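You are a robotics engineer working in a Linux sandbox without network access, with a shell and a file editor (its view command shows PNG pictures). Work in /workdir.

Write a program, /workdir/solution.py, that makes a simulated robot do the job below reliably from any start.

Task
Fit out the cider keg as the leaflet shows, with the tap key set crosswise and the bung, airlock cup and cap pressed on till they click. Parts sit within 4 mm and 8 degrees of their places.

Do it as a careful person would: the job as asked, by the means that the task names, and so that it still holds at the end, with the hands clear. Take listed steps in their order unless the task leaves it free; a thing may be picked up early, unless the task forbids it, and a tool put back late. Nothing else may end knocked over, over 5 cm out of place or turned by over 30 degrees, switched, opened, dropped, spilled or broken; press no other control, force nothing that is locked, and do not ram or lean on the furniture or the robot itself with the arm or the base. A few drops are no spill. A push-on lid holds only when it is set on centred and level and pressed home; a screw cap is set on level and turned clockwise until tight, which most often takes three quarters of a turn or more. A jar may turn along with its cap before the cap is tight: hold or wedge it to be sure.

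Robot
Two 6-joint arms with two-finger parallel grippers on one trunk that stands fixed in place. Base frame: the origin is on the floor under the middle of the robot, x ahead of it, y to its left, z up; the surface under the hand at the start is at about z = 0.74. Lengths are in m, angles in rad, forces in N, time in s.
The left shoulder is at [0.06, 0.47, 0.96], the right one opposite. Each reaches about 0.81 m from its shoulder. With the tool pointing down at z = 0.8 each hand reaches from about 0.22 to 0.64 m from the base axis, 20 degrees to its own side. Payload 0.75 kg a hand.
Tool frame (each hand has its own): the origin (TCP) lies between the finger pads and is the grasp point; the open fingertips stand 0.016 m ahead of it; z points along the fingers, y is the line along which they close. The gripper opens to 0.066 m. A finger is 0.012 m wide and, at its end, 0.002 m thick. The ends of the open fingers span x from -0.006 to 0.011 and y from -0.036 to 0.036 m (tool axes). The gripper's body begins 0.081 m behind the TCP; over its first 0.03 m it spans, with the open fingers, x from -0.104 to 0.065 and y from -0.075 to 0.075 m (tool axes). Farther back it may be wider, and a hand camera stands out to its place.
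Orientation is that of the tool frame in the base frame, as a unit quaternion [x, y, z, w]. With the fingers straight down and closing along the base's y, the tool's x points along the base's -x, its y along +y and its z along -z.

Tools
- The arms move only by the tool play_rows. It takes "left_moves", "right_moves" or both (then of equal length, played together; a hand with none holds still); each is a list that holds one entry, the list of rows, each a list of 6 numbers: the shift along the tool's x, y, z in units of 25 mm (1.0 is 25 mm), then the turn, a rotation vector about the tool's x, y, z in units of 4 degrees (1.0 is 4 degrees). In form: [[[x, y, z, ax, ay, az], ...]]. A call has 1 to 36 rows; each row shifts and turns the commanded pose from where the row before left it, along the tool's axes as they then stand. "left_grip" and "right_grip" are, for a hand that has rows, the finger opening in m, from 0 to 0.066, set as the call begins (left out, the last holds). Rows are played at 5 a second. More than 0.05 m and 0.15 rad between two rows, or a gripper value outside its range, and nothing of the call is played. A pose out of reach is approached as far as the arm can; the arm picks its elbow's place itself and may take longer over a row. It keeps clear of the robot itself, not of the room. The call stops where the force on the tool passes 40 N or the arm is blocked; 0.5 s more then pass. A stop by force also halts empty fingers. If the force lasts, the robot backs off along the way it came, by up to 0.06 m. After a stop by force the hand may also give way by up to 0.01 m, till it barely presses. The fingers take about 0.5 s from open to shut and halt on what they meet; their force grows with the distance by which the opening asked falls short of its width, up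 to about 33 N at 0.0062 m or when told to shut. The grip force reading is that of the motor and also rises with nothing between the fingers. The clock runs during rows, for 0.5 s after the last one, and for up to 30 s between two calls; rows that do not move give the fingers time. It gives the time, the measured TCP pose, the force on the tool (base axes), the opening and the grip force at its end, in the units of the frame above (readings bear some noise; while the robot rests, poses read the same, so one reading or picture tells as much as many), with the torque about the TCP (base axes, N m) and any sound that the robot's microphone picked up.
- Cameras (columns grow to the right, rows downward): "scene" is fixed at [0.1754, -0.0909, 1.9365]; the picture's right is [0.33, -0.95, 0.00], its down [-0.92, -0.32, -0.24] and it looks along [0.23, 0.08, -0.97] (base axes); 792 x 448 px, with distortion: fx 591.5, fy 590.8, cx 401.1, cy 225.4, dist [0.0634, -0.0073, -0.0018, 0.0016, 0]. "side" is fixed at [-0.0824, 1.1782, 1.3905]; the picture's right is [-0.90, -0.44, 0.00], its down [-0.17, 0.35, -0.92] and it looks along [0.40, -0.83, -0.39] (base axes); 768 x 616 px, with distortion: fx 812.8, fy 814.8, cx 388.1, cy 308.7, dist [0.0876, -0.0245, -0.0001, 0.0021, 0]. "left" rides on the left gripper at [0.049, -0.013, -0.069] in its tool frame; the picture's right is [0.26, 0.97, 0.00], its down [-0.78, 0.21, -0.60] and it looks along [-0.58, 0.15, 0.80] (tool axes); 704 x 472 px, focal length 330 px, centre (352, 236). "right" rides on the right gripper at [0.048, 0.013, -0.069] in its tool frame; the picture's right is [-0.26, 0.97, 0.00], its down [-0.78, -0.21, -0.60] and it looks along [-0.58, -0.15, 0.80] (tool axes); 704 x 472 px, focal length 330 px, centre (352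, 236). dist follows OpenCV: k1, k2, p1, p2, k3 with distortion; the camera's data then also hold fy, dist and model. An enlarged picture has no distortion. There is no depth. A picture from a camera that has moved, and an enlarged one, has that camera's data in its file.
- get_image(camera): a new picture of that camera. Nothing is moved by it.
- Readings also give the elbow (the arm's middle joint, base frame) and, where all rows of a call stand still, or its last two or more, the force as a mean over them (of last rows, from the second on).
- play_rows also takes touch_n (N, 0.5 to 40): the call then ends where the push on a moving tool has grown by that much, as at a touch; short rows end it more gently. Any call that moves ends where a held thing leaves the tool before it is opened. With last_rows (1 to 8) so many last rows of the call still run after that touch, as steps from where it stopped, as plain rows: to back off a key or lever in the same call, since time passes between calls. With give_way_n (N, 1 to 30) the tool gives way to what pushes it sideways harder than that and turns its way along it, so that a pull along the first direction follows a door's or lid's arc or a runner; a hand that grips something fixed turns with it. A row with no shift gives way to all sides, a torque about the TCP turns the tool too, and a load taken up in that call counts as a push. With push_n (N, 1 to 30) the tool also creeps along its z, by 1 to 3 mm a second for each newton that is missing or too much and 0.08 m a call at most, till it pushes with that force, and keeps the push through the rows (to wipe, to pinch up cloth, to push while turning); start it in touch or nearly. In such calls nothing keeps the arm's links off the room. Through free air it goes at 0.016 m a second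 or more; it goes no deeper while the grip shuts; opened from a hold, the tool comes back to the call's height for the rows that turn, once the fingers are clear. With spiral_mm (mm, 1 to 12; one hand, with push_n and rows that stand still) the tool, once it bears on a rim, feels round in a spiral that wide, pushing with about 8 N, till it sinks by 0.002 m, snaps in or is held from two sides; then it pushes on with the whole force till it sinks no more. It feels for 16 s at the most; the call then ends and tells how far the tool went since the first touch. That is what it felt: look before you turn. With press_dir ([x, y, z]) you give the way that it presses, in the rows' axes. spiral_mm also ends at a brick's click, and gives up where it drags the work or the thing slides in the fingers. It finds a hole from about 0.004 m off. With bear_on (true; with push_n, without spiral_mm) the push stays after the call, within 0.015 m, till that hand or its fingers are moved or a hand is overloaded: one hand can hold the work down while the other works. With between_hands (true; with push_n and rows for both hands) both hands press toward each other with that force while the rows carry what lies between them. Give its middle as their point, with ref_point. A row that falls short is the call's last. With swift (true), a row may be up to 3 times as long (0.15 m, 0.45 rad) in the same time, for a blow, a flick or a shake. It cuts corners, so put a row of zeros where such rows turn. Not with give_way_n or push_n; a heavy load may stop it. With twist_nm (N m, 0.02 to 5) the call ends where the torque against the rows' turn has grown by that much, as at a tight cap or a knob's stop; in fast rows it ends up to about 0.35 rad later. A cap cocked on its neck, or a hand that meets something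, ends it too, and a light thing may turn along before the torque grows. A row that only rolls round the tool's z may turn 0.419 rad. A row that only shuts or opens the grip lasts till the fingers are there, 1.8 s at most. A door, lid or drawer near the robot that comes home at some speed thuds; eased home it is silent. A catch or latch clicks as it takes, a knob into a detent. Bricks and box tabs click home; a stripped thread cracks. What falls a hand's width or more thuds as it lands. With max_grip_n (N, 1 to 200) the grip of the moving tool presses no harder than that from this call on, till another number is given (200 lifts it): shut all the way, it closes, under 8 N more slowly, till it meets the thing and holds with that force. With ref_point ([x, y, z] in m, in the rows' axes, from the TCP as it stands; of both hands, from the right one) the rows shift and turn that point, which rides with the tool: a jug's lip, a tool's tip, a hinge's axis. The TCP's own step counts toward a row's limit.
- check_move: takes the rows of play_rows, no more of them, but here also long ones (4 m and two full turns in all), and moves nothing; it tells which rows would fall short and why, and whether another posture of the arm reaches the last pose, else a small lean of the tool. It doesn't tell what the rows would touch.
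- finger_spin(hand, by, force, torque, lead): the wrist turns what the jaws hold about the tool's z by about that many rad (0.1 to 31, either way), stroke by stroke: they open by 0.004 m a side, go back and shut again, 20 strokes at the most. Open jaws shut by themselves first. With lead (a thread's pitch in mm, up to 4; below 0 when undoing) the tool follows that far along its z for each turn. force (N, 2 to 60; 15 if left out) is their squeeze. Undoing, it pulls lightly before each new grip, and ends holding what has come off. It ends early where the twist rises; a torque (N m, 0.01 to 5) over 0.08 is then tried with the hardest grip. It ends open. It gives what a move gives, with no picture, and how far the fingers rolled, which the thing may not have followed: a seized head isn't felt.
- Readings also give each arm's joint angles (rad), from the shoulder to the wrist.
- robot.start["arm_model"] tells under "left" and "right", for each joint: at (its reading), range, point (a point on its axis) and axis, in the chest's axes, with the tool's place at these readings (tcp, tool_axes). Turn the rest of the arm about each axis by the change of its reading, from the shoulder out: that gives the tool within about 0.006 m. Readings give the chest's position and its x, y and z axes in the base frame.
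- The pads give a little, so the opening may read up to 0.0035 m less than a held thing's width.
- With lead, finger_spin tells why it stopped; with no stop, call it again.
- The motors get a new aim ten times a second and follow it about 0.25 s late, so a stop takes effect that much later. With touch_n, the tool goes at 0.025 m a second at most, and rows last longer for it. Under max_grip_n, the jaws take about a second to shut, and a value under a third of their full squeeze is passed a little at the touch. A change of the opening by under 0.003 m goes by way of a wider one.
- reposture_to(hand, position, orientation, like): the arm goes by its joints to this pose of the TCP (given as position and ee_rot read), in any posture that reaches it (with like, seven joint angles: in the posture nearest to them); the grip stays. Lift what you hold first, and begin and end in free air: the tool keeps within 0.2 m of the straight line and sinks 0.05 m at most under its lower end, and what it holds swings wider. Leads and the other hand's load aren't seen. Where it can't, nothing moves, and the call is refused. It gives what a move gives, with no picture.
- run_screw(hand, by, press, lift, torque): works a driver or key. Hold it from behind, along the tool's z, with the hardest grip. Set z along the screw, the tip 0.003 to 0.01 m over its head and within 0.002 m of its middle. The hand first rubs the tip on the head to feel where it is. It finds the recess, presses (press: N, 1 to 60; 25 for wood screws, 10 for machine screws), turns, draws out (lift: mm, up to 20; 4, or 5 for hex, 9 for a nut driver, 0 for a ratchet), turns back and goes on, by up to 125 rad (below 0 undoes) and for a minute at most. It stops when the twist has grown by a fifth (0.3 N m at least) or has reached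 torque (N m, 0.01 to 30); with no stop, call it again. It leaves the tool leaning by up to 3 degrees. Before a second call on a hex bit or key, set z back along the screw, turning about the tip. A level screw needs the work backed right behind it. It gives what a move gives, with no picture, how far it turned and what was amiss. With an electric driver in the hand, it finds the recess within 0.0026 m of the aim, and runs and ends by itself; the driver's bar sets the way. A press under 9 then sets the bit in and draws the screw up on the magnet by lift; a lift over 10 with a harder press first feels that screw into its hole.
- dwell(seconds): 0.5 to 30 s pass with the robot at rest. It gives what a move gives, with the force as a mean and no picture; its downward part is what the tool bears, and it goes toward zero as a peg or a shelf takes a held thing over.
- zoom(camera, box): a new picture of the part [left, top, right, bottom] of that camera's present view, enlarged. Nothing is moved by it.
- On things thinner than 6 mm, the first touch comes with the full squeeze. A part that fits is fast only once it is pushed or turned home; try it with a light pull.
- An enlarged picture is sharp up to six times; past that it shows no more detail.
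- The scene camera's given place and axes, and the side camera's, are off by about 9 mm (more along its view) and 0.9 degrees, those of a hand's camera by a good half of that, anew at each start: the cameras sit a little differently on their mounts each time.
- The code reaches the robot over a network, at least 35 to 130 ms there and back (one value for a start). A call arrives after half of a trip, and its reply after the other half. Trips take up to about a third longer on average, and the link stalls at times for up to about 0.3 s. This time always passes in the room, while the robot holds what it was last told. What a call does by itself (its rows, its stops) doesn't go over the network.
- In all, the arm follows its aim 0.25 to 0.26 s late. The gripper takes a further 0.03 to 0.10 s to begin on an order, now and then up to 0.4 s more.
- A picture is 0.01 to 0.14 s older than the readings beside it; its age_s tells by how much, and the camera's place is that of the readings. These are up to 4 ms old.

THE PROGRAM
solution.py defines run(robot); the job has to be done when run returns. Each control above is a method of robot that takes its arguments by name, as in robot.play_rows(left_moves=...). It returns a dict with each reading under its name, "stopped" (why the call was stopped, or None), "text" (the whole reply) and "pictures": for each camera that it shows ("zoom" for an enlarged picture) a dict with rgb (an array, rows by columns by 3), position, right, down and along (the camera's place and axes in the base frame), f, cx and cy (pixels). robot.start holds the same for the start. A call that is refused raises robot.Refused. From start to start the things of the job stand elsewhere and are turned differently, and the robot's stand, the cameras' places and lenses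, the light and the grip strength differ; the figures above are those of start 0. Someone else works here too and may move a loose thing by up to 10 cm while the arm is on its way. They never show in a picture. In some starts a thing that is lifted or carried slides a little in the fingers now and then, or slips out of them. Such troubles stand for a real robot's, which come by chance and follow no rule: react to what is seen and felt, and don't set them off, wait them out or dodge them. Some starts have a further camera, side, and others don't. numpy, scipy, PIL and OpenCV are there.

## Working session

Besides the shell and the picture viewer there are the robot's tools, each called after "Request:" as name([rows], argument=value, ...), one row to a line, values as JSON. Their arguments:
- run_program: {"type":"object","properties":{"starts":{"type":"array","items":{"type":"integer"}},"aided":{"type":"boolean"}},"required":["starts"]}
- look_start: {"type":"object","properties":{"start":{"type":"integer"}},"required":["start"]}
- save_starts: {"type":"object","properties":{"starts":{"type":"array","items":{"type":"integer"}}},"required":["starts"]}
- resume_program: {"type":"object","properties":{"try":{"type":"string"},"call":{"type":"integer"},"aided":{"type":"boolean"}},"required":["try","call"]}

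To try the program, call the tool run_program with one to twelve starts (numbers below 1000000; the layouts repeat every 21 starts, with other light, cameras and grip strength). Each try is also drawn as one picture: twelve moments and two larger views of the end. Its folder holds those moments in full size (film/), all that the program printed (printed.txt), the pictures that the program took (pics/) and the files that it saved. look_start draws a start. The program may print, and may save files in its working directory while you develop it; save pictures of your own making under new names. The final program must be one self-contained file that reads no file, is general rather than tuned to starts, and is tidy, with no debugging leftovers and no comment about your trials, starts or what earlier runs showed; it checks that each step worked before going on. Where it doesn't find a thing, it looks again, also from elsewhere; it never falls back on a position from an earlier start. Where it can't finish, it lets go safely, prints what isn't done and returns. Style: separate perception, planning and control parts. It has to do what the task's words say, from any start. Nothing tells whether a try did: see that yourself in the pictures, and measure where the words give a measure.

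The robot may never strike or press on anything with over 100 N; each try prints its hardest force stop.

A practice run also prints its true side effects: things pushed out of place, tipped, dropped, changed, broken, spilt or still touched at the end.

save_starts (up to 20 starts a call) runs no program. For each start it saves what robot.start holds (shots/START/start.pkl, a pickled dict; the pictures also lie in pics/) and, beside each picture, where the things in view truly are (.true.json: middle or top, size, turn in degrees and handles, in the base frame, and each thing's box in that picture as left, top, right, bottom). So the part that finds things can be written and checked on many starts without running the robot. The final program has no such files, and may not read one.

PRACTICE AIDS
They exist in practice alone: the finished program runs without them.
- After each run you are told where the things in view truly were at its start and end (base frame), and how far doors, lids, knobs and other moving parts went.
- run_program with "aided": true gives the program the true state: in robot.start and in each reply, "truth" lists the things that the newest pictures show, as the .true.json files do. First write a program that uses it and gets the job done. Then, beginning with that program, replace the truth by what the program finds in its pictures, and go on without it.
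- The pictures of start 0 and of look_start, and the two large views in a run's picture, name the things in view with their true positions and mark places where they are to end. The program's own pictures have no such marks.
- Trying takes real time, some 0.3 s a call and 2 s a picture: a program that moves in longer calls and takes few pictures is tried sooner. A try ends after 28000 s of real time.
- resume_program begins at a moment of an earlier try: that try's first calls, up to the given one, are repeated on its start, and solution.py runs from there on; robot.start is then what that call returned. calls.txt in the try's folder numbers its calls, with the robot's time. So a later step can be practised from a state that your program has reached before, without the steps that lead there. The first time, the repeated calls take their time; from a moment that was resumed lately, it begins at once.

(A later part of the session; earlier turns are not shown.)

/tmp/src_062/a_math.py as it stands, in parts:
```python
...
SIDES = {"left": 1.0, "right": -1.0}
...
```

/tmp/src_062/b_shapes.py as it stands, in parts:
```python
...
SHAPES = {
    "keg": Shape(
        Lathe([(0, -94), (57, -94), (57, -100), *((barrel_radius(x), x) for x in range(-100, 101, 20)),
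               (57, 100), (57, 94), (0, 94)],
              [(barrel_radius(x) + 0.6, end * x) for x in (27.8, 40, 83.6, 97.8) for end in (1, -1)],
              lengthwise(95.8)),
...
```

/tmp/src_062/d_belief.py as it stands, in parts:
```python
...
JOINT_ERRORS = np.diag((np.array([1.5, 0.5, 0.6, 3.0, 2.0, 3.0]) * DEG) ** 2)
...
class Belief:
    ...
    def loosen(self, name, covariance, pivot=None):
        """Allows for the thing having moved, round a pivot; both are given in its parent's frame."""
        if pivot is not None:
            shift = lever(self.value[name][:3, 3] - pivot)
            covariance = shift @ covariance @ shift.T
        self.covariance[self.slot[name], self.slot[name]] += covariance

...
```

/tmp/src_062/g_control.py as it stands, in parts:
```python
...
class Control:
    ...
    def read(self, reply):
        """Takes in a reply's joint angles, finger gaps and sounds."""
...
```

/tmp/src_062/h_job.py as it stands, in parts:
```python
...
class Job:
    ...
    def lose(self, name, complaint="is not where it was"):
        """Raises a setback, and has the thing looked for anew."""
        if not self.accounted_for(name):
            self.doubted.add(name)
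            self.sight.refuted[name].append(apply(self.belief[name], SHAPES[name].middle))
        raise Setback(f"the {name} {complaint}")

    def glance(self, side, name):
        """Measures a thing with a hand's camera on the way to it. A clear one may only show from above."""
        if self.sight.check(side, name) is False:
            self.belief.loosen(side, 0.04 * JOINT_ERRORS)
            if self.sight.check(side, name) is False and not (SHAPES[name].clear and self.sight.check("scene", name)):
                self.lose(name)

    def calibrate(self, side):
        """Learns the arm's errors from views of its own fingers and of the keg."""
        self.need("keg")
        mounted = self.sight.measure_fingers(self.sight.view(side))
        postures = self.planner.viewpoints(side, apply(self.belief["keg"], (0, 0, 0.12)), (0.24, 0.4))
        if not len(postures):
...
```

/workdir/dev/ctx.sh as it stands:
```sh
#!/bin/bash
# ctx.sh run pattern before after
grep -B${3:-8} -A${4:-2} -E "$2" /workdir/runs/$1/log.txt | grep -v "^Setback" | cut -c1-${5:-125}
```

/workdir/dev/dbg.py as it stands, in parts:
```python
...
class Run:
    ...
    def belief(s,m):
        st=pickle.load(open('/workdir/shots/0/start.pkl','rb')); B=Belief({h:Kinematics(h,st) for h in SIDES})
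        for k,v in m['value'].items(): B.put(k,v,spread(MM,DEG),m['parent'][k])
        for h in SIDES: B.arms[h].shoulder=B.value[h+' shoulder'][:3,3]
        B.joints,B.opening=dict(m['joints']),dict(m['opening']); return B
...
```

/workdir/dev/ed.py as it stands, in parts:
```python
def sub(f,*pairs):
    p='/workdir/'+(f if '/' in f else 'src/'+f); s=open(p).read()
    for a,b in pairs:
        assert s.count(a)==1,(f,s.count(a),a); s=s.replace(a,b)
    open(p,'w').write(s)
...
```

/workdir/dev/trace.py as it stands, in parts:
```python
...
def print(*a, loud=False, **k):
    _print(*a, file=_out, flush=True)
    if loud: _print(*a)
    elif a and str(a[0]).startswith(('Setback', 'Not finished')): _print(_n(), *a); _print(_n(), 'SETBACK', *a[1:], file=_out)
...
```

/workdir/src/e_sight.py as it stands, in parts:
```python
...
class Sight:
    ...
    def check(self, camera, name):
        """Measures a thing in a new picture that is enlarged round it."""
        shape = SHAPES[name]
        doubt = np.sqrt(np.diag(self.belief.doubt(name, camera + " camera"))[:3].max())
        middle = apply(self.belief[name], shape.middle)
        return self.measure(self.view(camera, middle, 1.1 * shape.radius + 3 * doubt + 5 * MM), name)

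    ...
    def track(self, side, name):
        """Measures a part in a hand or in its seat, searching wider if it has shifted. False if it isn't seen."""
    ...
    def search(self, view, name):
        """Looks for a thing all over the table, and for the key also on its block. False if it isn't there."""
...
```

Request:
run_program(starts=[282,211,225,249,285,286,287,288,289,290,291,292])

```text
start 282: the program ran to its end; ended at 631 s after 430 calls; force stops 0; side effects: none; picture: runs/065_start282/film.png
truly, at the start (base frame, m): oak keg middle [0.577, 0.142, 0.831], turned 2.0 degrees; tap key middle [0.53, 0.333, 0.811], turned -117.0 degrees; dial thermometer middle [0.359, 0.506, 0.778], turned 151.0 degrees; airlock bell middle [0.501, -0.039, 0.763], turned 63.0 degrees; bored bung middle [0.355, 0.013, 0.755], turned 81.0 degrees; airlock cup middle [0.428, -0.029, 0.779], turned 54.0 degrees; airlock cap middle [0.435, -0.299, 0.753], turned 154.0 degrees; tall fitting block middle [0.545, 0.363, 0.776], turned -117.0 degrees; low fitting block middle [0.54, -0.2, 0.754], turned -90.0 degrees
truly, at the end (base frame, m): oak keg middle [0.574, 0.117, 0.831], turned 28.0 degrees; tap key middle [0.676, 0.17, 0.815], turned 117.0 degrees; dial thermometer middle [0.505, 0.08, 0.901], turned 78.0 degrees; airlock bell middle [0.55, 0.103, 0.973], turned 11.0 degrees; bored bung middle [0.55, 0.104, 0.918], turned 97.0 degrees; airlock cup middle [0.55, 0.104, 0.951], turned 49.0 degrees; airlock cap middle [0.55, 0.104, 0.99], turned 55.0 degrees
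real 678 s cpu 43 s calls 430 pics 214

start 211: the program ran to its end; ended at 544 s after 427 calls; force stops 0; side effects: none; picture: runs/065_start211/film.png
truly, at the start (base frame, m): oak keg middle [0.389, 0.052, 0.831], turned -133.0 degrees; tap key middle [0.619, 0.217, 0.811], turned -115.0 degrees; dial thermometer middle [0.656, 0.155, 0.778], turned 153.0 degrees; airlock bell middle [0.573, -0.348, 0.763], turned 146.0 degrees; bored bung middle [0.393, 0.358, 0.755], turned 50.0 degrees; airlock cup middle [0.626, 0.025, 0.779], turned -132.0 degrees; airlock cap middle [0.457, -0.339, 0.753], turned -56.0 degrees; low fitting block middle [0.54, -0.2, 0.754], turned -90.0 degrees
truly, at the end (base frame, m): oak keg middle [0.389, 0.052, 0.831], turned -133.0 degrees; tap key middle [0.31, -0.031, 0.815], turned -43.0 degrees; dial thermometer middle [0.443, 0.11, 0.901], turned 66.0 degrees; airlock bell middle [0.408, 0.072, 0.973], turned 131.0 degrees; bored bung middle [0.407, 0.072, 0.918], turned 28.0 degrees; airlock cup middle [0.407, 0.072, 0.951], turned -77.0 degrees; airlock cap middle [0.407, 0.072, 0.99], turned -99.0 degrees
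#203 Setback: the bung is not where it was
real 601 s cpu 39 s calls 427 pics 226

start 225: the program ran to its end; ended at 589 s after 424 calls; force stops 0; side effects: none; picture: runs/065_start225/film.png
truly, at the start (base frame, m): oak keg middle [0.559, -0.077, 0.831], turned -86.0 degrees; tap key middle [0.659, 0.202, 0.811], turned -87.0 degrees; dial thermometer middle [0.537, 0.411, 0.778], turned -67.0 degrees; airlock bell middle [0.477, -0.415, 0.763], turned 63.0 degrees; bored bung middle [0.512, 0.114, 0.755], turned 107.0 degrees; airlock cup middle [0.404, -0.064, 0.779], turned -95.0 degrees; airlock cap middle [0.484, -0.322, 0.753], turned -92.0 degrees
truly, at the end (base frame, m): oak keg middle [0.559, -0.077, 0.831], turned -86.0 degrees; tap key middle [0.568, -0.191, 0.815], turned -176.0 degrees; dial thermometer middle [0.553, 0.002, 0.901], turned -101.0 degrees; airlock bell middle [0.558, -0.048, 0.973], turned -155.0 degrees; bored bung middle [0.557, -0.049, 0.918], turned 40.0 degrees; airlock cup middle [0.557, -0.049, 0.951], turned -39.0 degrees; airlock cap middle [0.558, -0.05, 0.99], turned 10.0 degrees
real 640 s cpu 40 s calls 424 pics 209

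start 249: the program ran to its end; ended at 497 s after 396 calls; force stops 0; side effects: none; picture: runs/065_start249/film.png
truly, at the start (base frame, m): oak keg middle [0.473, 0.039, 0.831], turned 24.0 degrees; tap key middle [0.487, 0.299, 0.811], turned -120.0 degrees; dial thermometer middle [0.572, 0.368, 0.79], turned -20.0 degrees; airlock bell middle [0.367, -0.12, 0.763], turned 30.0 degrees; bored bung middle [0.676, 0.158, 0.755], turned 66.0 degrees; airlock cup middle [0.382, -0.177, 0.779], turned -10.0 degrees; airlock cap middle [0.51, -0.284, 0.753], turned 0.0 degrees; low fitting block middle [0.54, -0.2, 0.754], turned -90.0 degrees; tall fitting block middle [0.503, 0.328, 0.776], turned -120.0 degrees
truly, at the end (base frame, m): oak keg middle [0.473, 0.039, 0.831], turned 24.0 degrees; tap key middle [0.578, 0.085, 0.815], turned 115.0 degrees; dial thermometer middle [0.4, 0.008, 0.901], turned -77.0 degrees; airlock bell middle [0.448, 0.028, 0.973], turned -46.0 degrees; bored bung middle [0.448, 0.028, 0.918], turned 110.0 degrees; airlock cup middle [0.448, 0.028, 0.951], turned -98.0 degrees; airlock cap middle [0.448, 0.028, 0.99], turned -38.0 degrees
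real 540 s cpu 29 s calls 396 pics 209

start 285: the program ran to its end; ended at 526 s after 391 calls; force stops 0; side effects: none; picture: runs/065_start285/film.png
truly, at the start (base frame, m): oak keg middle [0.529, -0.047, 0.831], turned 176.0 degrees; tap key middle [0.497, 0.138, 0.811], turned -72.0 degrees; dial thermometer middle [0.409, 0.157, 0.778], turned -127.0 degrees; airlock bell middle [0.371, -0.309, 0.763], turned -158.0 degrees; bored bung middle [0.584, 0.328, 0.755], turned 140.0 degrees; airlock cup middle [0.363, -0.389, 0.779], turned -100.0 degrees; airlock cap middle [0.564, -0.388, 0.753], turned 165.0 degrees; tall fitting block middle [0.488, 0.169, 0.776], turned -72.0 degrees; low fitting block middle [0.54, -0.3, 0.754], turned -90.0 degrees
truly, at the end (base frame, m): oak keg middle [0.529, -0.047, 0.831], turned 176.0 degrees; tap key middle [0.415, -0.039, 0.815], turned -95.0 degrees; dial thermometer middle [0.608, -0.053, 0.901], turned -79.0 degrees; airlock bell middle [0.555, -0.05, 0.973], turned -53.0 degrees; bored bung middle [0.556, -0.049, 0.918], turned 154.0 degrees; airlock cup middle [0.556, -0.049, 0.951], turned -165.0 degrees; airlock cap middle [0.557, -0.049, 0.99], turned 148.0 degrees
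real 570 s cpu 30 s calls 391 pics 198

start 286: the program ran to its end; ended at 591 s after 452 calls; force stops 0; side effects: none; picture: runs/065_start286/film.png
truly, at the start (base frame, m): oak keg middle [0.587, -0.047, 0.831], turned -87.0 degrees; tap key middle [0.633, 0.181, 0.811], turned -91.0 degrees; dial thermometer middle [0.43, 0.421, 0.778], turned -91.0 degrees; airlock bell middle [0.455, -0.353, 0.763], turned -5.0 degrees; bored bung middle [0.313, 0.032, 0.755], turned 154.0 degrees; airlock cup middle [0.466, -0.068, 0.779], turned -3.0 degrees; airlock cap middle [0.45, -0.225, 0.753], turned 49.0 degrees
truly, at the end (base frame, m): oak keg middle [0.587, -0.047, 0.831], turned -87.0 degrees; tap key middle [0.593, -0.161, 0.815], turned -178.0 degrees; dial thermometer middle [0.583, 0.033, 0.901], turned -63.0 degrees; airlock bell middle [0.585, -0.021, 0.973], turned -60.0 degrees; bored bung middle [0.585, -0.019, 0.918], turned 98.0 degrees; airlock cup middle [0.585, -0.019, 0.951], turned 47.0 degrees; airlock cap middle [0.586, -0.019, 0.99], turned 2.0 degrees
#129 Setback: the thermometer is not where it was
#143 Setback: the left arm was stopped: stopped in row 6 (left hand): the held thing left the tool; the commanded pose is now the measured one
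real 689 s cpu 43 s calls 452 pics 228

start 287: the program ran to its end; ended at 528 s after 401 calls; force stops 0; side effects: none; picture: runs/065_start287/film.png
truly, at the start (base frame, m): oak keg middle [0.414, 0.181, 0.831], turned -1.0 degrees; tap key middle [0.549, 0.379, 0.811], turned -88.0 degrees; dial thermometer middle [0.656, 0.432, 0.752], turned -162.0 degrees; airlock bell middle [0.651, 0.083, 0.763], turned 36.0 degrees; bored bung middle [0.439, 0.416, 0.755], turned 33.0 degrees; airlock cup middle [0.343, 0.003, 0.779], turned -136.0 degrees; airlock cap middle [0.451, -0.181, 0.753], turned -69.0 degrees; tall fitting block middle [0.548, 0.412, 0.776], turned -88.0 degrees; low fitting block middle [0.54, -0.15, 0.754], turned -90.0 degrees
truly, at the end (base frame, m): oak keg middle [0.414, 0.181, 0.831], turned -1.0 degrees; tap key middle [0.529, 0.18, 0.815], turned 90.0 degrees; dial thermometer middle [0.335, 0.183, 0.901], turned 19.0 degrees; airlock bell middle [0.386, 0.18, 0.973], turned 14.0 degrees; bored bung middle [0.387, 0.182, 0.918], turned 112.0 degrees; airlock cup middle [0.387, 0.182, 0.951], turned -167.0 degrees; airlock cap middle [0.387, 0.182, 0.99], turned -101.0 degrees
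#152 Setback: the bung is not where it was
real 559 s cpu 30 s calls 401 pics 201

start 288: the program ran to its end; ended at 544 s after 385 calls; force stops 0; side effects: none; picture: runs/065_start288/film.png
truly, at the start (base frame, m): oak keg middle [0.559, -0.077, 0.831], turned -86.0 degrees; tap key middle [0.659, 0.202, 0.811], turned -87.0 degrees; dial thermometer middle [0.537, 0.411, 0.778], turned -67.0 degrees; airlock bell middle [0.477, -0.415, 0.763], turned 63.0 degrees; bored bung middle [0.512, 0.114, 0.755], turned 107.0 degrees; airlock cup middle [0.404, -0.064, 0.779], turned -95.0 degrees; airlock cap middle [0.484, -0.322, 0.753], turned -92.0 degrees; low fitting block middle [0.59, -0.3, 0.754], turned -90.0 degrees; tall fitting block middle [0.657, 0.235, 0.776], turned -87.0 degrees
truly, at the end (base frame, m): oak keg middle [0.559, -0.077, 0.831], turned -86.0 degrees; tap key middle [0.568, -0.191, 0.815], turned -176.0 degrees; dial thermometer middle [0.553, 0.002, 0.901], turned -50.0 degrees; airlock bell middle [0.559, -0.05, 0.973], turned -172.0 degrees; bored bung middle [0.557, -0.049, 0.918], turned 41.0 degrees; airlock cup middle [0.557, -0.049, 0.951], turned -41.0 degrees; airlock cap middle [0.557, -0.049, 0.99], turned 3.0 degrees
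real 591 s cpu 38 s calls 385 pics 201

start 289: the program ran to its end; ended at 504 s after 373 calls; force stops 0; side effects: none; picture: runs/065_start289/film.png
truly, at the start (base frame, m): oak keg middle [0.504, -0.028, 0.831], turned 19.0 degrees; tap key middle [0.649, 0.212, 0.811], turned -129.0 degrees; dial thermometer middle [0.412, 0.325, 0.778], turned -157.0 degrees; airlock bell middle [0.335, -0.342, 0.763], turned 86.0 degrees; bored bung middle [0.481, 0.152, 0.755], turned 161.0 degrees; airlock cup middle [0.446, -0.225, 0.779], turned 14.0 degrees; airlock cap middle [0.513, -0.336, 0.753], turned 125.0 degrees; low fitting block middle [0.59, -0.25, 0.754], turned -90.0 degrees
truly, at the end (base frame, m): oak keg middle [0.504, -0.028, 0.831], turned 19.0 degrees; tap key middle [0.612, 0.01, 0.815], turned 109.0 degrees; dial thermometer middle [0.43, -0.054, 0.901], turned -57.0 degrees; airlock bell middle [0.479, -0.038, 0.973], turned 34.0 degrees; bored bung middle [0.478, -0.037, 0.918], turned -120.0 degrees; airlock cup middle [0.478, -0.037, 0.951], turned -28.0 degrees; airlock cap middle [0.478, -0.037, 0.99], turned 93.0 degrees
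real 571 s cpu 35 s calls 373 pics 190

start 290: the program ran to its end; ended at 602 s after 421 calls; force stops 0; side effects: none; picture: runs/065_start290/film.png
truly, at the start (base frame, m): oak keg middle [0.553, -0.054, 0.831], turned -102.0 degrees; tap key middle [0.602, 0.168, 0.811], turned -104.0 degrees; dial thermometer middle [0.548, 0.364, 0.778], turned -24.0 degrees; airlock bell middle [0.4, -0.085, 0.763], turned -156.0 degrees; bored bung middle [0.363, 0.164, 0.755], turned 159.0 degrees; airlock cup middle [0.324, -0.34, 0.779], turned 164.0 degrees; airlock cap middle [0.302, -0.199, 0.753], turned -76.0 degrees; tall fitting block middle [0.61, 0.2, 0.776], turned -104.0 degrees; low fitting block middle [0.54, -0.25, 0.754], turned -90.0 degrees
truly, at the end (base frame, m): oak keg middle [0.553, -0.054, 0.831], turned -102.0 degrees; tap key middle [0.528, -0.166, 0.815], turned -13.0 degrees; dial thermometer middle [0.569, 0.023, 0.901], turned -87.0 degrees; airlock bell middle [0.56, -0.028, 0.973], turned -108.0 degrees; bored bung middle [0.558, -0.028, 0.918], turned 141.0 degrees; airlock cup middle [0.558, -0.028, 0.951], turned -99.0 degrees; airlock cap middle [0.558, -0.027, 0.99], turned 172.0 degrees
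#133 Setback: the thermometer is not where it was
real 673 s cpu 42 s calls 421 pics 209

start 291: the program ran to its end; ended at 498 s after 388 calls; force stops 0; side effects: none; picture: runs/065_start291/film.png
truly, at the start (base frame, m): oak keg middle [0.473, 0.039, 0.831], turned 24.0 degrees; tap key middle [0.487, 0.299, 0.811], turned -120.0 degrees; dial thermometer middle [0.572, 0.368, 0.79], turned -20.0 degrees; airlock bell middle [0.367, -0.12, 0.763], turned 30.0 degrees; bored bung middle [0.676, 0.158, 0.755], turned 66.0 degrees; airlock cup middle [0.382, -0.177, 0.779], turned -10.0 degrees; airlock cap middle [0.51, -0.284, 0.753], turned 0.0 degrees; low fitting block middle [0.54, -0.2, 0.754], turned -90.0 degrees
truly, at the end (base frame, m): oak keg middle [0.473, 0.039, 0.831], turned 24.0 degrees; tap key middle [0.578, 0.086, 0.815], turned 115.0 degrees; dial thermometer middle [0.401, 0.007, 0.901], turned -79.0 degrees; airlock bell middle [0.448, 0.028, 0.973], turned -49.0 degrees; bored bung middle [0.448, 0.028, 0.918], turned 109.0 degrees; airlock cup middle [0.448, 0.028, 0.951], turned -94.0 degrees; airlock cap middle [0.448, 0.028, 0.99], turned -36.0 degrees
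real 548 s cpu 28 s calls 388 pics 203

start 292: the program ran to its end; ended at 550 s after 407 calls; force stops 0; side effects: none; picture: runs/065_start292/film.png
truly, at the start (base frame, m): oak keg middle [0.503, 0.04, 0.831], turned -13.0 degrees; tap key middle [0.576, 0.255, 0.811], turned -67.0 degrees; dial thermometer middle [0.7, 0.395, 0.778], turned -25.0 degrees; airlock bell middle [0.595, -0.326, 0.763], turned -19.0 degrees; bored bung middle [0.455, 0.212, 0.755], turned 16.0 degrees; airlock cup middle [0.641, -0.112, 0.779], turned -137.0 degrees; airlock cap middle [0.525, -0.328, 0.753], turned 72.0 degrees; low fitting block middle [0.54, -0.2, 0.754], turned -90.0 degrees; tall fitting block middle [0.563, 0.286, 0.776], turned -67.0 degrees
truly, at the end (base frame, m): oak keg middle [0.496, 0.018, 0.831], turned 12.0 degrees; tap key middle [0.608, 0.041, 0.815], turned -78.0 degrees; dial thermometer middle [0.418, 0.002, 0.901], turned 78.0 degrees; airlock bell middle [0.469, 0.013, 0.973], turned 62.0 degrees; bored bung middle [0.469, 0.013, 0.918], turned -33.0 degrees; airlock cup middle [0.469, 0.013, 0.951], turned -106.0 degrees; airlock cap middle [0.469, 0.013, 0.989], turned 173.0 degrees
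real 641 s cpu 46 s calls 407 pics 208
```

```bash
cd /workdir && cat > /tmp/s.py <<'E'
import re,glob,sys,numpy as np,collections
for pat in sys.argv[1:]:
    D=collections.defaultdict(list); pops=0; n=0
    for f in glob.glob(f'/workdir/runs/{pat}_start*/log.txt'):
        L=open(f).read().split('\n'); n+=1; pops+=sum('pop' in l for l in L if 'heard' in l)
        for i,l in enumerate(L):
            m=re.search(r'WATCH (\w+) (\w+)',l)
            if m:
                nxt=[x for x in L[i:i+14] if 'in seat' in x]
                if nxt:
                    v=[float(x) for x in re.search(r'in seat: \[(.*?)\]',nxt[0]).group(1).split()]
                    if v[2]>15: D['L' if m.group(1)=='right' else 'R'].append(np.hypot(*v[:2]))
    print(pat,n,'pops',pops,{k:(len(v),round(float(np.sqrt(np.mean(np.square(v)))),2),round(max(v),1)) for k,v in D.items()})
E
python /tmp/s.py "06[124]" 065; dev/ctx.sh 065_start286 "SETBACK the left" 22 22 140
```

```text
06[124] 36 pops 8 {'L': (77, 2.04, np.float64(5.7)), 'R': (165, 1.79, np.float64(9.6))}
065 12 pops 5 {'L': (27, 1.29, np.float64(2.7)), 'R': (52, 1.36, np.float64(3.3))}
   #129 see r/thermometer 0.34 n102 d[-2.3 -4.9 -7.3][-0.6 -1.4 2.4] sd[4.3 2.9 4.1]
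#129 SETBACK the thermometer is not where it was
#129 t=216 GET_CLEAR
   #130 grip r 66 -> 65.9 F0
#130 t=217 SURVEY
   #131 move l 730mm short[-2.1 0.2 -0.1][0.0 0.5 -0.2] F[7.0 3.3 3.1]
   #132 move r 415mm short[1.1 -1.2 -0.8][-0.4 -0.2 0.1] F[6.2 -3.5 4.1]
   #134 see s/keg 0.92 n180 d[-0.1 -0.0 0.1][0.0 -0.0 -0.0] sd[0.5 0.5 0.7]
   #135 see s/leaflet 0.90 n63 d[0.1 -0.1 0.1][-0.1 -0.3 0.0] sd[0.7 0.6 0.8]
   #136 see s/tall block 0.81 n133 d[1.0 -0.3 -0.5][0.0 0.1 0.4] sd[0.5 0.5 0.8]
   #137 see s/low block 0.80 n140 d[0.1 -0.0 -0.5][0.0 0.0 0.0] sd[0.5 0.5 0.7]
   #138 see s/key 0.81 n84 d[0.3 -0.2 0.2][-0.1 0.1 0.0] sd[0.6 0.5 0.8]
   #139 see s/bung 0.93 n92 d[-0.0 -0.0 -0.0][0.1 0.1 -0.0] sd[0.6 0.6 2.1]
   #140 see s/cap 0.90 n132 d[-0.0 -0.0 0.0][0.0 -0.0 0.0] sd[0.6 0.5 1.9]
   #141 see s/bell 0.83 n123 d[-0.3 0.1 0.8][-0.0 0.1 0.0] sd[0.7 0.6 2.4]
   #142 see s/cup 0.66 n167 d[0.1 0.0 -0.5][0.0 -0.0 0.0] sd[0.7 0.5 2.2]
#142 t=228 SEARCH_BY_HAND
#142 t=228 FIT thermometer
#142 t=228 PASS_OVER thermometer
   #143 TEXT heard: thud | stopped in row 6 (left hand): the held thing left the tool; the commanded pose is now the measured one
#143 SETBACK the left arm was stopped: stopped in row 6 (left hand): the held thing left the tool; the commanded pose is now the measured on
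#143 t=230 GET_CLEAR
   #144 grip l 9 -> 8.2 F0
   #145 grip r 66 -> 65.9 F0
#145 t=232 SURVEY
   #146 move l 101mm short[6.6 2.7 -5.0][-0.5 1.1 -0.9] F[6.5 3.3 3.3]
   #148 see s/keg 0.92 n180 d[-0.0 -0.0 0.1][0.0 0.0 -0.0] sd[0.5 0.5 0.6]
   #149 see s/leaflet 0.90 n63 d[0.1 0.0 0.1][-0.1 -0.3 0.0] sd[0.6 0.6 0.7]
   #150 see s/tall block 0.83 n133 d[0.8 -0.3 -0.4][0.0 0.1 0.3] sd[0.5 0.5 0.7]
   #151 see s/low block 0.80 n140 d[0.1 -0.0 -0.4][0.0 0.0 0.0] sd[0.5 0.4 0.7]
   #152 see s/key 0.81 n87 d[0.2 -0.2 0.2][-0.1 0.0 0.0] sd[0.6 0.5 0.8]
   #153 see s/bung 0.93 n92 d[-0.0 -0.0 -0.0][0.0 0.1 -0.0] sd[0.5 0.5 1.9]
   #154 see s/cap 0.90 n132 d[-0.0 -0.0 0.0][-0.0 -0.0 -0.0] sd[0.6 0.5 1.7]
   #155 see s/bell 0.83 n123 d[-0.2 0.1 0.7][-0.0 0.0 0.0] sd[0.7 0.6 2.2]
   #156 search scene thermometer [355.1 598.8 778.0] tilt 180
   #157 see s/cup 0.66 n167 d[0.1 -0.0 -0.4][-0.0 -0.0 -0.0] sd[0.7 0.5 2.0]
#157 t=234 SEARCH_BY_HAND
#157 t=234 FIT thermometer
#157 t=234 PICK thermometer
#157 t=234 GRASP thermometer L x0 z25 w6 p180 o28 c8.3
   #158 grip l 28 -> 28.1 F0
   #159 move l 212mm short[1.6 -1.8 -1.6][0.1 -0.3 -0.1] F[2.2 1.2 4.8]
   #160 see l/thermometer 0.83 n45 d[-0.3 -0.9 1.6][-0.0 -0.2 -0.2] sd[1.0 1.7 2.4]
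```

```bash
cd /workdir && dev/ctx.sh 065_start286 "SETBACK the therm" 20 0 140; echo -----; dev/ctx.sh 065_start290 "SETBACK the therm" 16 0 140; echo; grep -A14 "SEARCH_BY_HAND" runs/065_start290/log.txt | sed -n 16,34p | cut -c1-140; sed -n '/def check/,/def search_on/p' src/e_sight.py
```

```text
   #113 grip l 28 -> 28.1 F0
   #114 move l 320mm short[-1.6 -2.7 0.0][0.1 -0.2 -0.1] F[-6.7 0.6 0.3]
   #115 see l/thermometer 0.85 n45 d[-0.2 -0.4 1.6][-0.0 -0.2 -0.3] sd[1.3 1.4 2.3]
   #116 move l 53mm short[0.8 -0.8 -1.6][-0.2 0.1 -0.4] F[3.2 0.9 5.2]
   #117 see l/thermometer 0.76 n72 d[-0.3 0.0 0.2][0.1 -0.0 -0.1] sd[0.6 0.6 0.8]
   #118 move l 36mm short[-0.1 0.9 0.8][0.2 -0.3 0.1] F[-0.4 -0.5 3.1]
   #119 see l/thermometer 0.80 n79 d[-0.2 0.1 0.0][0.1 -0.1 -0.2] sd[0.5 0.5 0.6]
   #120 move l 19mm short[-0.6 -0.0 -0.3][0.0 0.1 0.1] F[3.0 0.1 4.0]
   #121 grip l 0 -> 4.7 F30
   #122 move l 45mm short[0.1 1.5 0.4][-0.0 -0.1 0.4] F[-2.1 -0.3 -7.1]
   #123 see l/thermometer 0.46 n44 d[0.8 -0.0 -1.6][-0.0 2.5 0.1] sd[1.5 0.8 1.1]
#123 t=203 PASS_OVER thermometer
   #124 move l 569mm short[0.3 -1.5 2.5][-0.1 -0.1 -0.3] F[-8.9 11.4 -3.5]
   #125 push l relax moved[0.4 0.1 1.0][0.1 -0.4 -0.1] F[-1.5 1.3 -2.3] lead[0.0 0.0 4.0 6.0 -2.0 0.0]
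#125 t=210 GRASP thermometer R x0 z70 w40 p55 o62 c1.2
   #126 grip r 62 -> 62.0 F0
   #127 move r 414mm short[-0.2 1.2 0.2][-0.1 0.2 0.1] F[-10.6 -1.7 -3.3]
   #128 see r/thermometer 0.32 n103 d[-1.2 -6.2 -5.3][0.4 -1.1 2.2] sd[2.8 2.1 1.8]
   #129 see r/thermometer 0.34 n102 d[-2.3 -4.9 -7.3][-0.6 -1.4 2.4] sd[4.3 2.9 4.1]
#129 SETBACK the thermometer is not where it was
-----
   #122 move l 33mm short[0.2 -0.4 0.8][0.0 -0.2 0.1] F[2.0 -0.3 3.8]
   #123 see l/thermometer 0.84 n81 d[-0.1 -0.2 -0.2][0.1 -0.1 -0.1] sd[0.5 0.5 0.7]
   #124 move l 19mm short[-0.4 -0.4 1.1][0.0 -0.2 -0.0] F[2.6 -0.8 3.0]
   #125 grip l 0 -> 4.7 F24
   #126 move l 45mm short[-0.2 0.1 0.9][0.0 -0.0 0.0] F[-0.5 0.7 -6.4]
   #127 see l/thermometer 0.41 n43 d[0.4 -0.6 -0.6][1.0 2.3 0.1] sd[1.6 0.9 1.1]
   #127 see l/thermometer 0.54 n42 d[-4.4 0.2 -6.9][-0.5 -2.4 -0.1] sd[4.1 1.2 3.2]
#127 t=226 PASS_OVER thermometer
   #128 move l 467mm short[2.1 -0.2 -1.6][0.1 0.0 -0.1] F[3.4 -2.5 -2.0]
   #129 push l relax moved[0.5 -0.1 1.0][-0.1 -0.2 0.0] F[-0.3 -0.6 -1.5] lead[0.0 0.0 2.0 2.0 1.0 0.0]
#129 t=231 GRASP thermometer R x0 z70 w40 p50 o62 c0.7
   #130 grip r 62 -> 62.6 F0
   #131 move r 562mm short[1.9 0.7 1.9][0.4 0.5 0.1] F[-10.7 -5.3 -0.8]
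   #132 see r/thermometer 0.41 n106 d[3.3 -1.6 -3.2][-0.3 0.0 -0.2] sd[2.5 1.9 2.7]
   #133 see r/thermometer 0.36 n107 d[2.3 1.0 -3.8][-0.0 0.8 -0.7] sd[4.4 2.7 4.8]
#133 SETBACK the thermometer is not where it was

--
#146 t=250 SEARCH_BY_HAND
#146 t=250 FIT thermometer
#146 t=250 PASS_OVER thermometer
   #147 move l 685mm short[-0.4 -2.2 -1.8][-0.1 -0.1 -0.0] F[-6.1 7.3 -4.5]
   #148 push l relax moved[-0.9 -0.2 0.8][-0.1 0.2 -0.2] F[1.6 -1.8 1.2] lead[0.0 0.0 3.0 -5.0 -5.0 1.0]
#148 t=259 GRASP thermometer R x0 z70 w40 p50 o62 c0.7
   #149 grip r 62 -> 61.9 F0
   #150 move r 499mm short[0.9 0.9 1.8][0.7 0.2 0.1] F[-13.0 -4.1 -6.8]
   #151 see r/thermometer 0.38 n104 d[-0.6 -5.9 -1.3][4.4 0.0 3.8] sd[4.5 4.0 4.9]
   #152 see r/thermometer 0.70 n108 d[3.9 -15.8 -6.3][4.8 0.3 4.1] sd[5.7 4.5 6.1]
   #153 move r 51mm short[0.4 -0.8 2.1][0.1 0.0 -0.1] F[1.9 0.1 3.3]
   #154 see r/thermometer 0.84 n106 d[1.2 -1.1 -0.6][0.0 0.1 -0.1] sd[1.0 1.1 1.1]
   #155 move r 32mm short[-0.7 -0.5 -0.5][-0.2 0.1 -0.2] F[8.3 2.1 4.3]
   #156 see r/thermometer 0.88 n102 d[-0.0 -0.5 -0.1][0.0 -0.0 -0.1] sd[0.7 0.7 0.7]
   #157 move r 19mm short[-0.0 -0.7 -0.5][-0.1 0.1 -0.2] F[9.1 3.4 1.4]
    def check(self, camera, name):
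        """Measures a thing in a new picture that is enlarged round it."""
        shape = SHAPES[name]
        doubt = np.sqrt(np.diag(self.belief.doubt(name, camera + " camera"))[:3].max())
        middle = apply(self.belief[name], shape.middle)
        return self.measure(self.view(camera, middle, 1.1 * shape.radius + 3 * doubt + 5 * MM), name)

    def faces(self, camera, point):
        lens = self.lenses[camera].at(self.belief[camera + " camera"])
        return lens.contains(lens.project(point), 40) and lens.pixel_size(point) < COARSEST[camera]

    def unsure(self, name, base):
        return np.linalg.eigvalsh(self.belief.doubt(name, base)[:2, :2])[-1] > SURE ** 2

    def confirm(self, side, names):
        """Measures things with the hands' cameras and returns those that aren't there.

        The scene camera is asked too if one isn't seen, or if the last one's place beside the
        first is unsure. A hand's own camera misjudges how a clear part tips in its fingers.
        """
        view = self.view(side)
        found = {name: [self.measure(view, name)] for name in names}
        middle = np.mean([apply(self.belief[name], SHAPES[name].middle) for name in names], 0)
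        for camera in (other(side), "scene"):
            wanted = camera in SIDES or not all(map(any, found.values())) or self.unsure(names[-1], names[0])
            if wanted and self.faces(camera, middle):
                view = self.view(camera, middle, 0.13)
                if camera in SIDES and SHAPES[names[-1]].clear and self.belief.parent[names[-1]] == side:
                    self.belief.loosen(names[-1], TIPPED, PAD)
                for name in names:
                    found[name].append(self.measure(view, name))
        return [name for name in names if False in found[name] and True not in found[name]]

    def track(self, side, name):
        """Measures a part in a hand or in its seat, searching wider if it has shifted. False if it isn't seen."""
        view, covariance = self.view(side), self.belief.covariance.copy()
        doubt, pivot = (SLID, PAD) if self.belief.parent[name] in SIDES else (ASKEW, None)
        for share in (0, 1, 4):
            self.belief.loosen(name, share * doubt, pivot)
            if self.measure(view, name):
                return True
        self.belief.covariance = covariance
        return False

    def measure_fingers(self, view):
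        """Finds where a hand's camera sits by the fingers in its picture. False if they don't show well."""
        name, camera = view.camera + " fingers", view.camera + " camera"
        shape, expected = finger_ends(round(self.belief.opening[view.camera] / MM, 1)), self.belief[name]
        prior = self.belief.doubt(name, camera) + spread(0.1 * MM, 0.1 * DEG)
        view = self.aligned(view)
        fit = max((fit_pose([view], shape, start, expected, prior, reach=1.5 * MM)
                   for start in silhouettes(view, shape, expected, 26 * MM)), key=lambda fit: fit.score)
        if fit.score > 0.88:
            self.belief.learn(name, camera, fit, prior)
        return fit.score > 0.88

    def table_map(self, view, *but):
        covers = [(shape, frame, margin + 4 * MM) for shape, frame, margin in self.covers(view.camera, *but)]
        return TableMap(self.aligned(view), [*covers, (STAND, np.eye(4), 15 * MM)])

    def in_view(self, camera, points, belief):
        """Which of the points a camera has a clear view of."""
        lens = self.lenses[camera].at(belief[camera + " camera"])
        covers = [(*thing, 15 * MM) for thing in belief.things("cup") + belief.body("left") + belief.body("right")]
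        near = np.linalg.norm(points - lens.eye, axis=1) < COARSEST[camera] * lens.focal
        seen = near & lens.contains(lens.project(points), 25)
        seen[seen] = ~hidden(points[seen], lens.eye, covers)
        return seen

    def search(self, view, name):
        """Looks for a thing all over the table, and for the key also on its block. False if it isn't there."""
        shape, table, best = SHAPES[name], self.table_map(view, name), None
        spots = [(spot, TABLE_Z) for spot in table.spots(name, 7) if not any(
            np.linalg.norm(apply(frame, known.middle) - spot) < 25 * MM for known, frame in self.belief.things())]
        if name == "key" and "tall block" in self.belief:
            spots += [(point + 12 * MM * UP, point[2]) for point in apply(self.belief["tall block"], ON_BLOCK)
                      if self.faces(view.camera, point)]
        for spot, level in spots:
            close = self.view(view.camera, spot, 1.5 * shape.radius + 20 * MM)
            fit, prior = self.recognise(self.aligned(close), view.camera, name, spot, level, table.ground_at(spot))
            fit.score *= 0.85 ** sum(np.linalg.norm(place - spot) < 40 * MM for place in self.refuted[name])
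            if best is None or fit.score > best[0].score:
                best = fit, prior, close, level
            if fit.score > (0.51 if shape.clear else 0.65):
                break
        if best is None or best[0].score < least_score(name):
            return False
        fit, prior, close, level = best
        turn = fit.frame[:3, :3]
        if prior[3, 3] < DEG ** 2:  # it stands on a flat end
            turn = rot_between(turn[:, 2], np.sign(turn[2, 2]) * UP) @ turn
        self.belief.put(name, resting(name, turn, apply(fit.frame, shape.middle), level), prior)
        prior = self.belief.doubt(name, view.camera + " camera") + FIT_NOISE
        fit = fit_pose([self.aligned(close)], shape, fit.frame, self.belief[name], prior,
                       self.covers(view.camera, name), 2 * MM)
        self.learn(view, name, fit, prior)
        return True

    def search_on(self, camera, name, base, frames, doubt):
```

```bash
cd /workdir && rm -rf /tmp/src_065 && cp -r src /tmp/src_065 && grep -n "^SLID\|^TIPPED\|^ASKEW" src/*.py && python - <<'E'
exec(open('/workdir/dev/ed.py').read())
sub('h_job.py',
('''        """Measures a thing with a hand's camera on the way to it. A clear one may only show from above."""
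        if self.sight.check(side, name) is False:
            self.belief.loosen(side, 0.04 * JOINT_ERRORS)
            if self.sight.check(side, name) is False and not (SHAPES[name].clear and self.sight.check("scene", name)):
                self.lose(name)
''','''        """Measures a thing with a hand's camera on the way to it.

        A clear one may only show from above, and one in the other hand may have slid in its fingers.
        """
        if self.sight.check(side, name) is False:
            self.belief.loosen(side, 0.04 * JOINT_ERRORS)
            if not (self.sight.check(side, name) is not False
                    or SHAPES[name].clear and self.sight.check("scene", name)
                    or self.belief.parent[name] in SIDES and self.sight.track(side, name)):
                self.lose(name)
'''))
E
dev/build.sh
```

```text
src/e_sight.py:53:SLID = spread((3 * MM, 0.2 * MM, 3 * MM), (1 * DEG, 5 * DEG, 1 * DEG))
src/e_sight.py:54:TIPPED = spread(0, (0, 2.3 * DEG, 0))
src/e_sight.py:55:ASKEW = spread((1.5 * MM, 1.5 * MM, 4 * MM), 4 * DEG)
2608 solution.py
```

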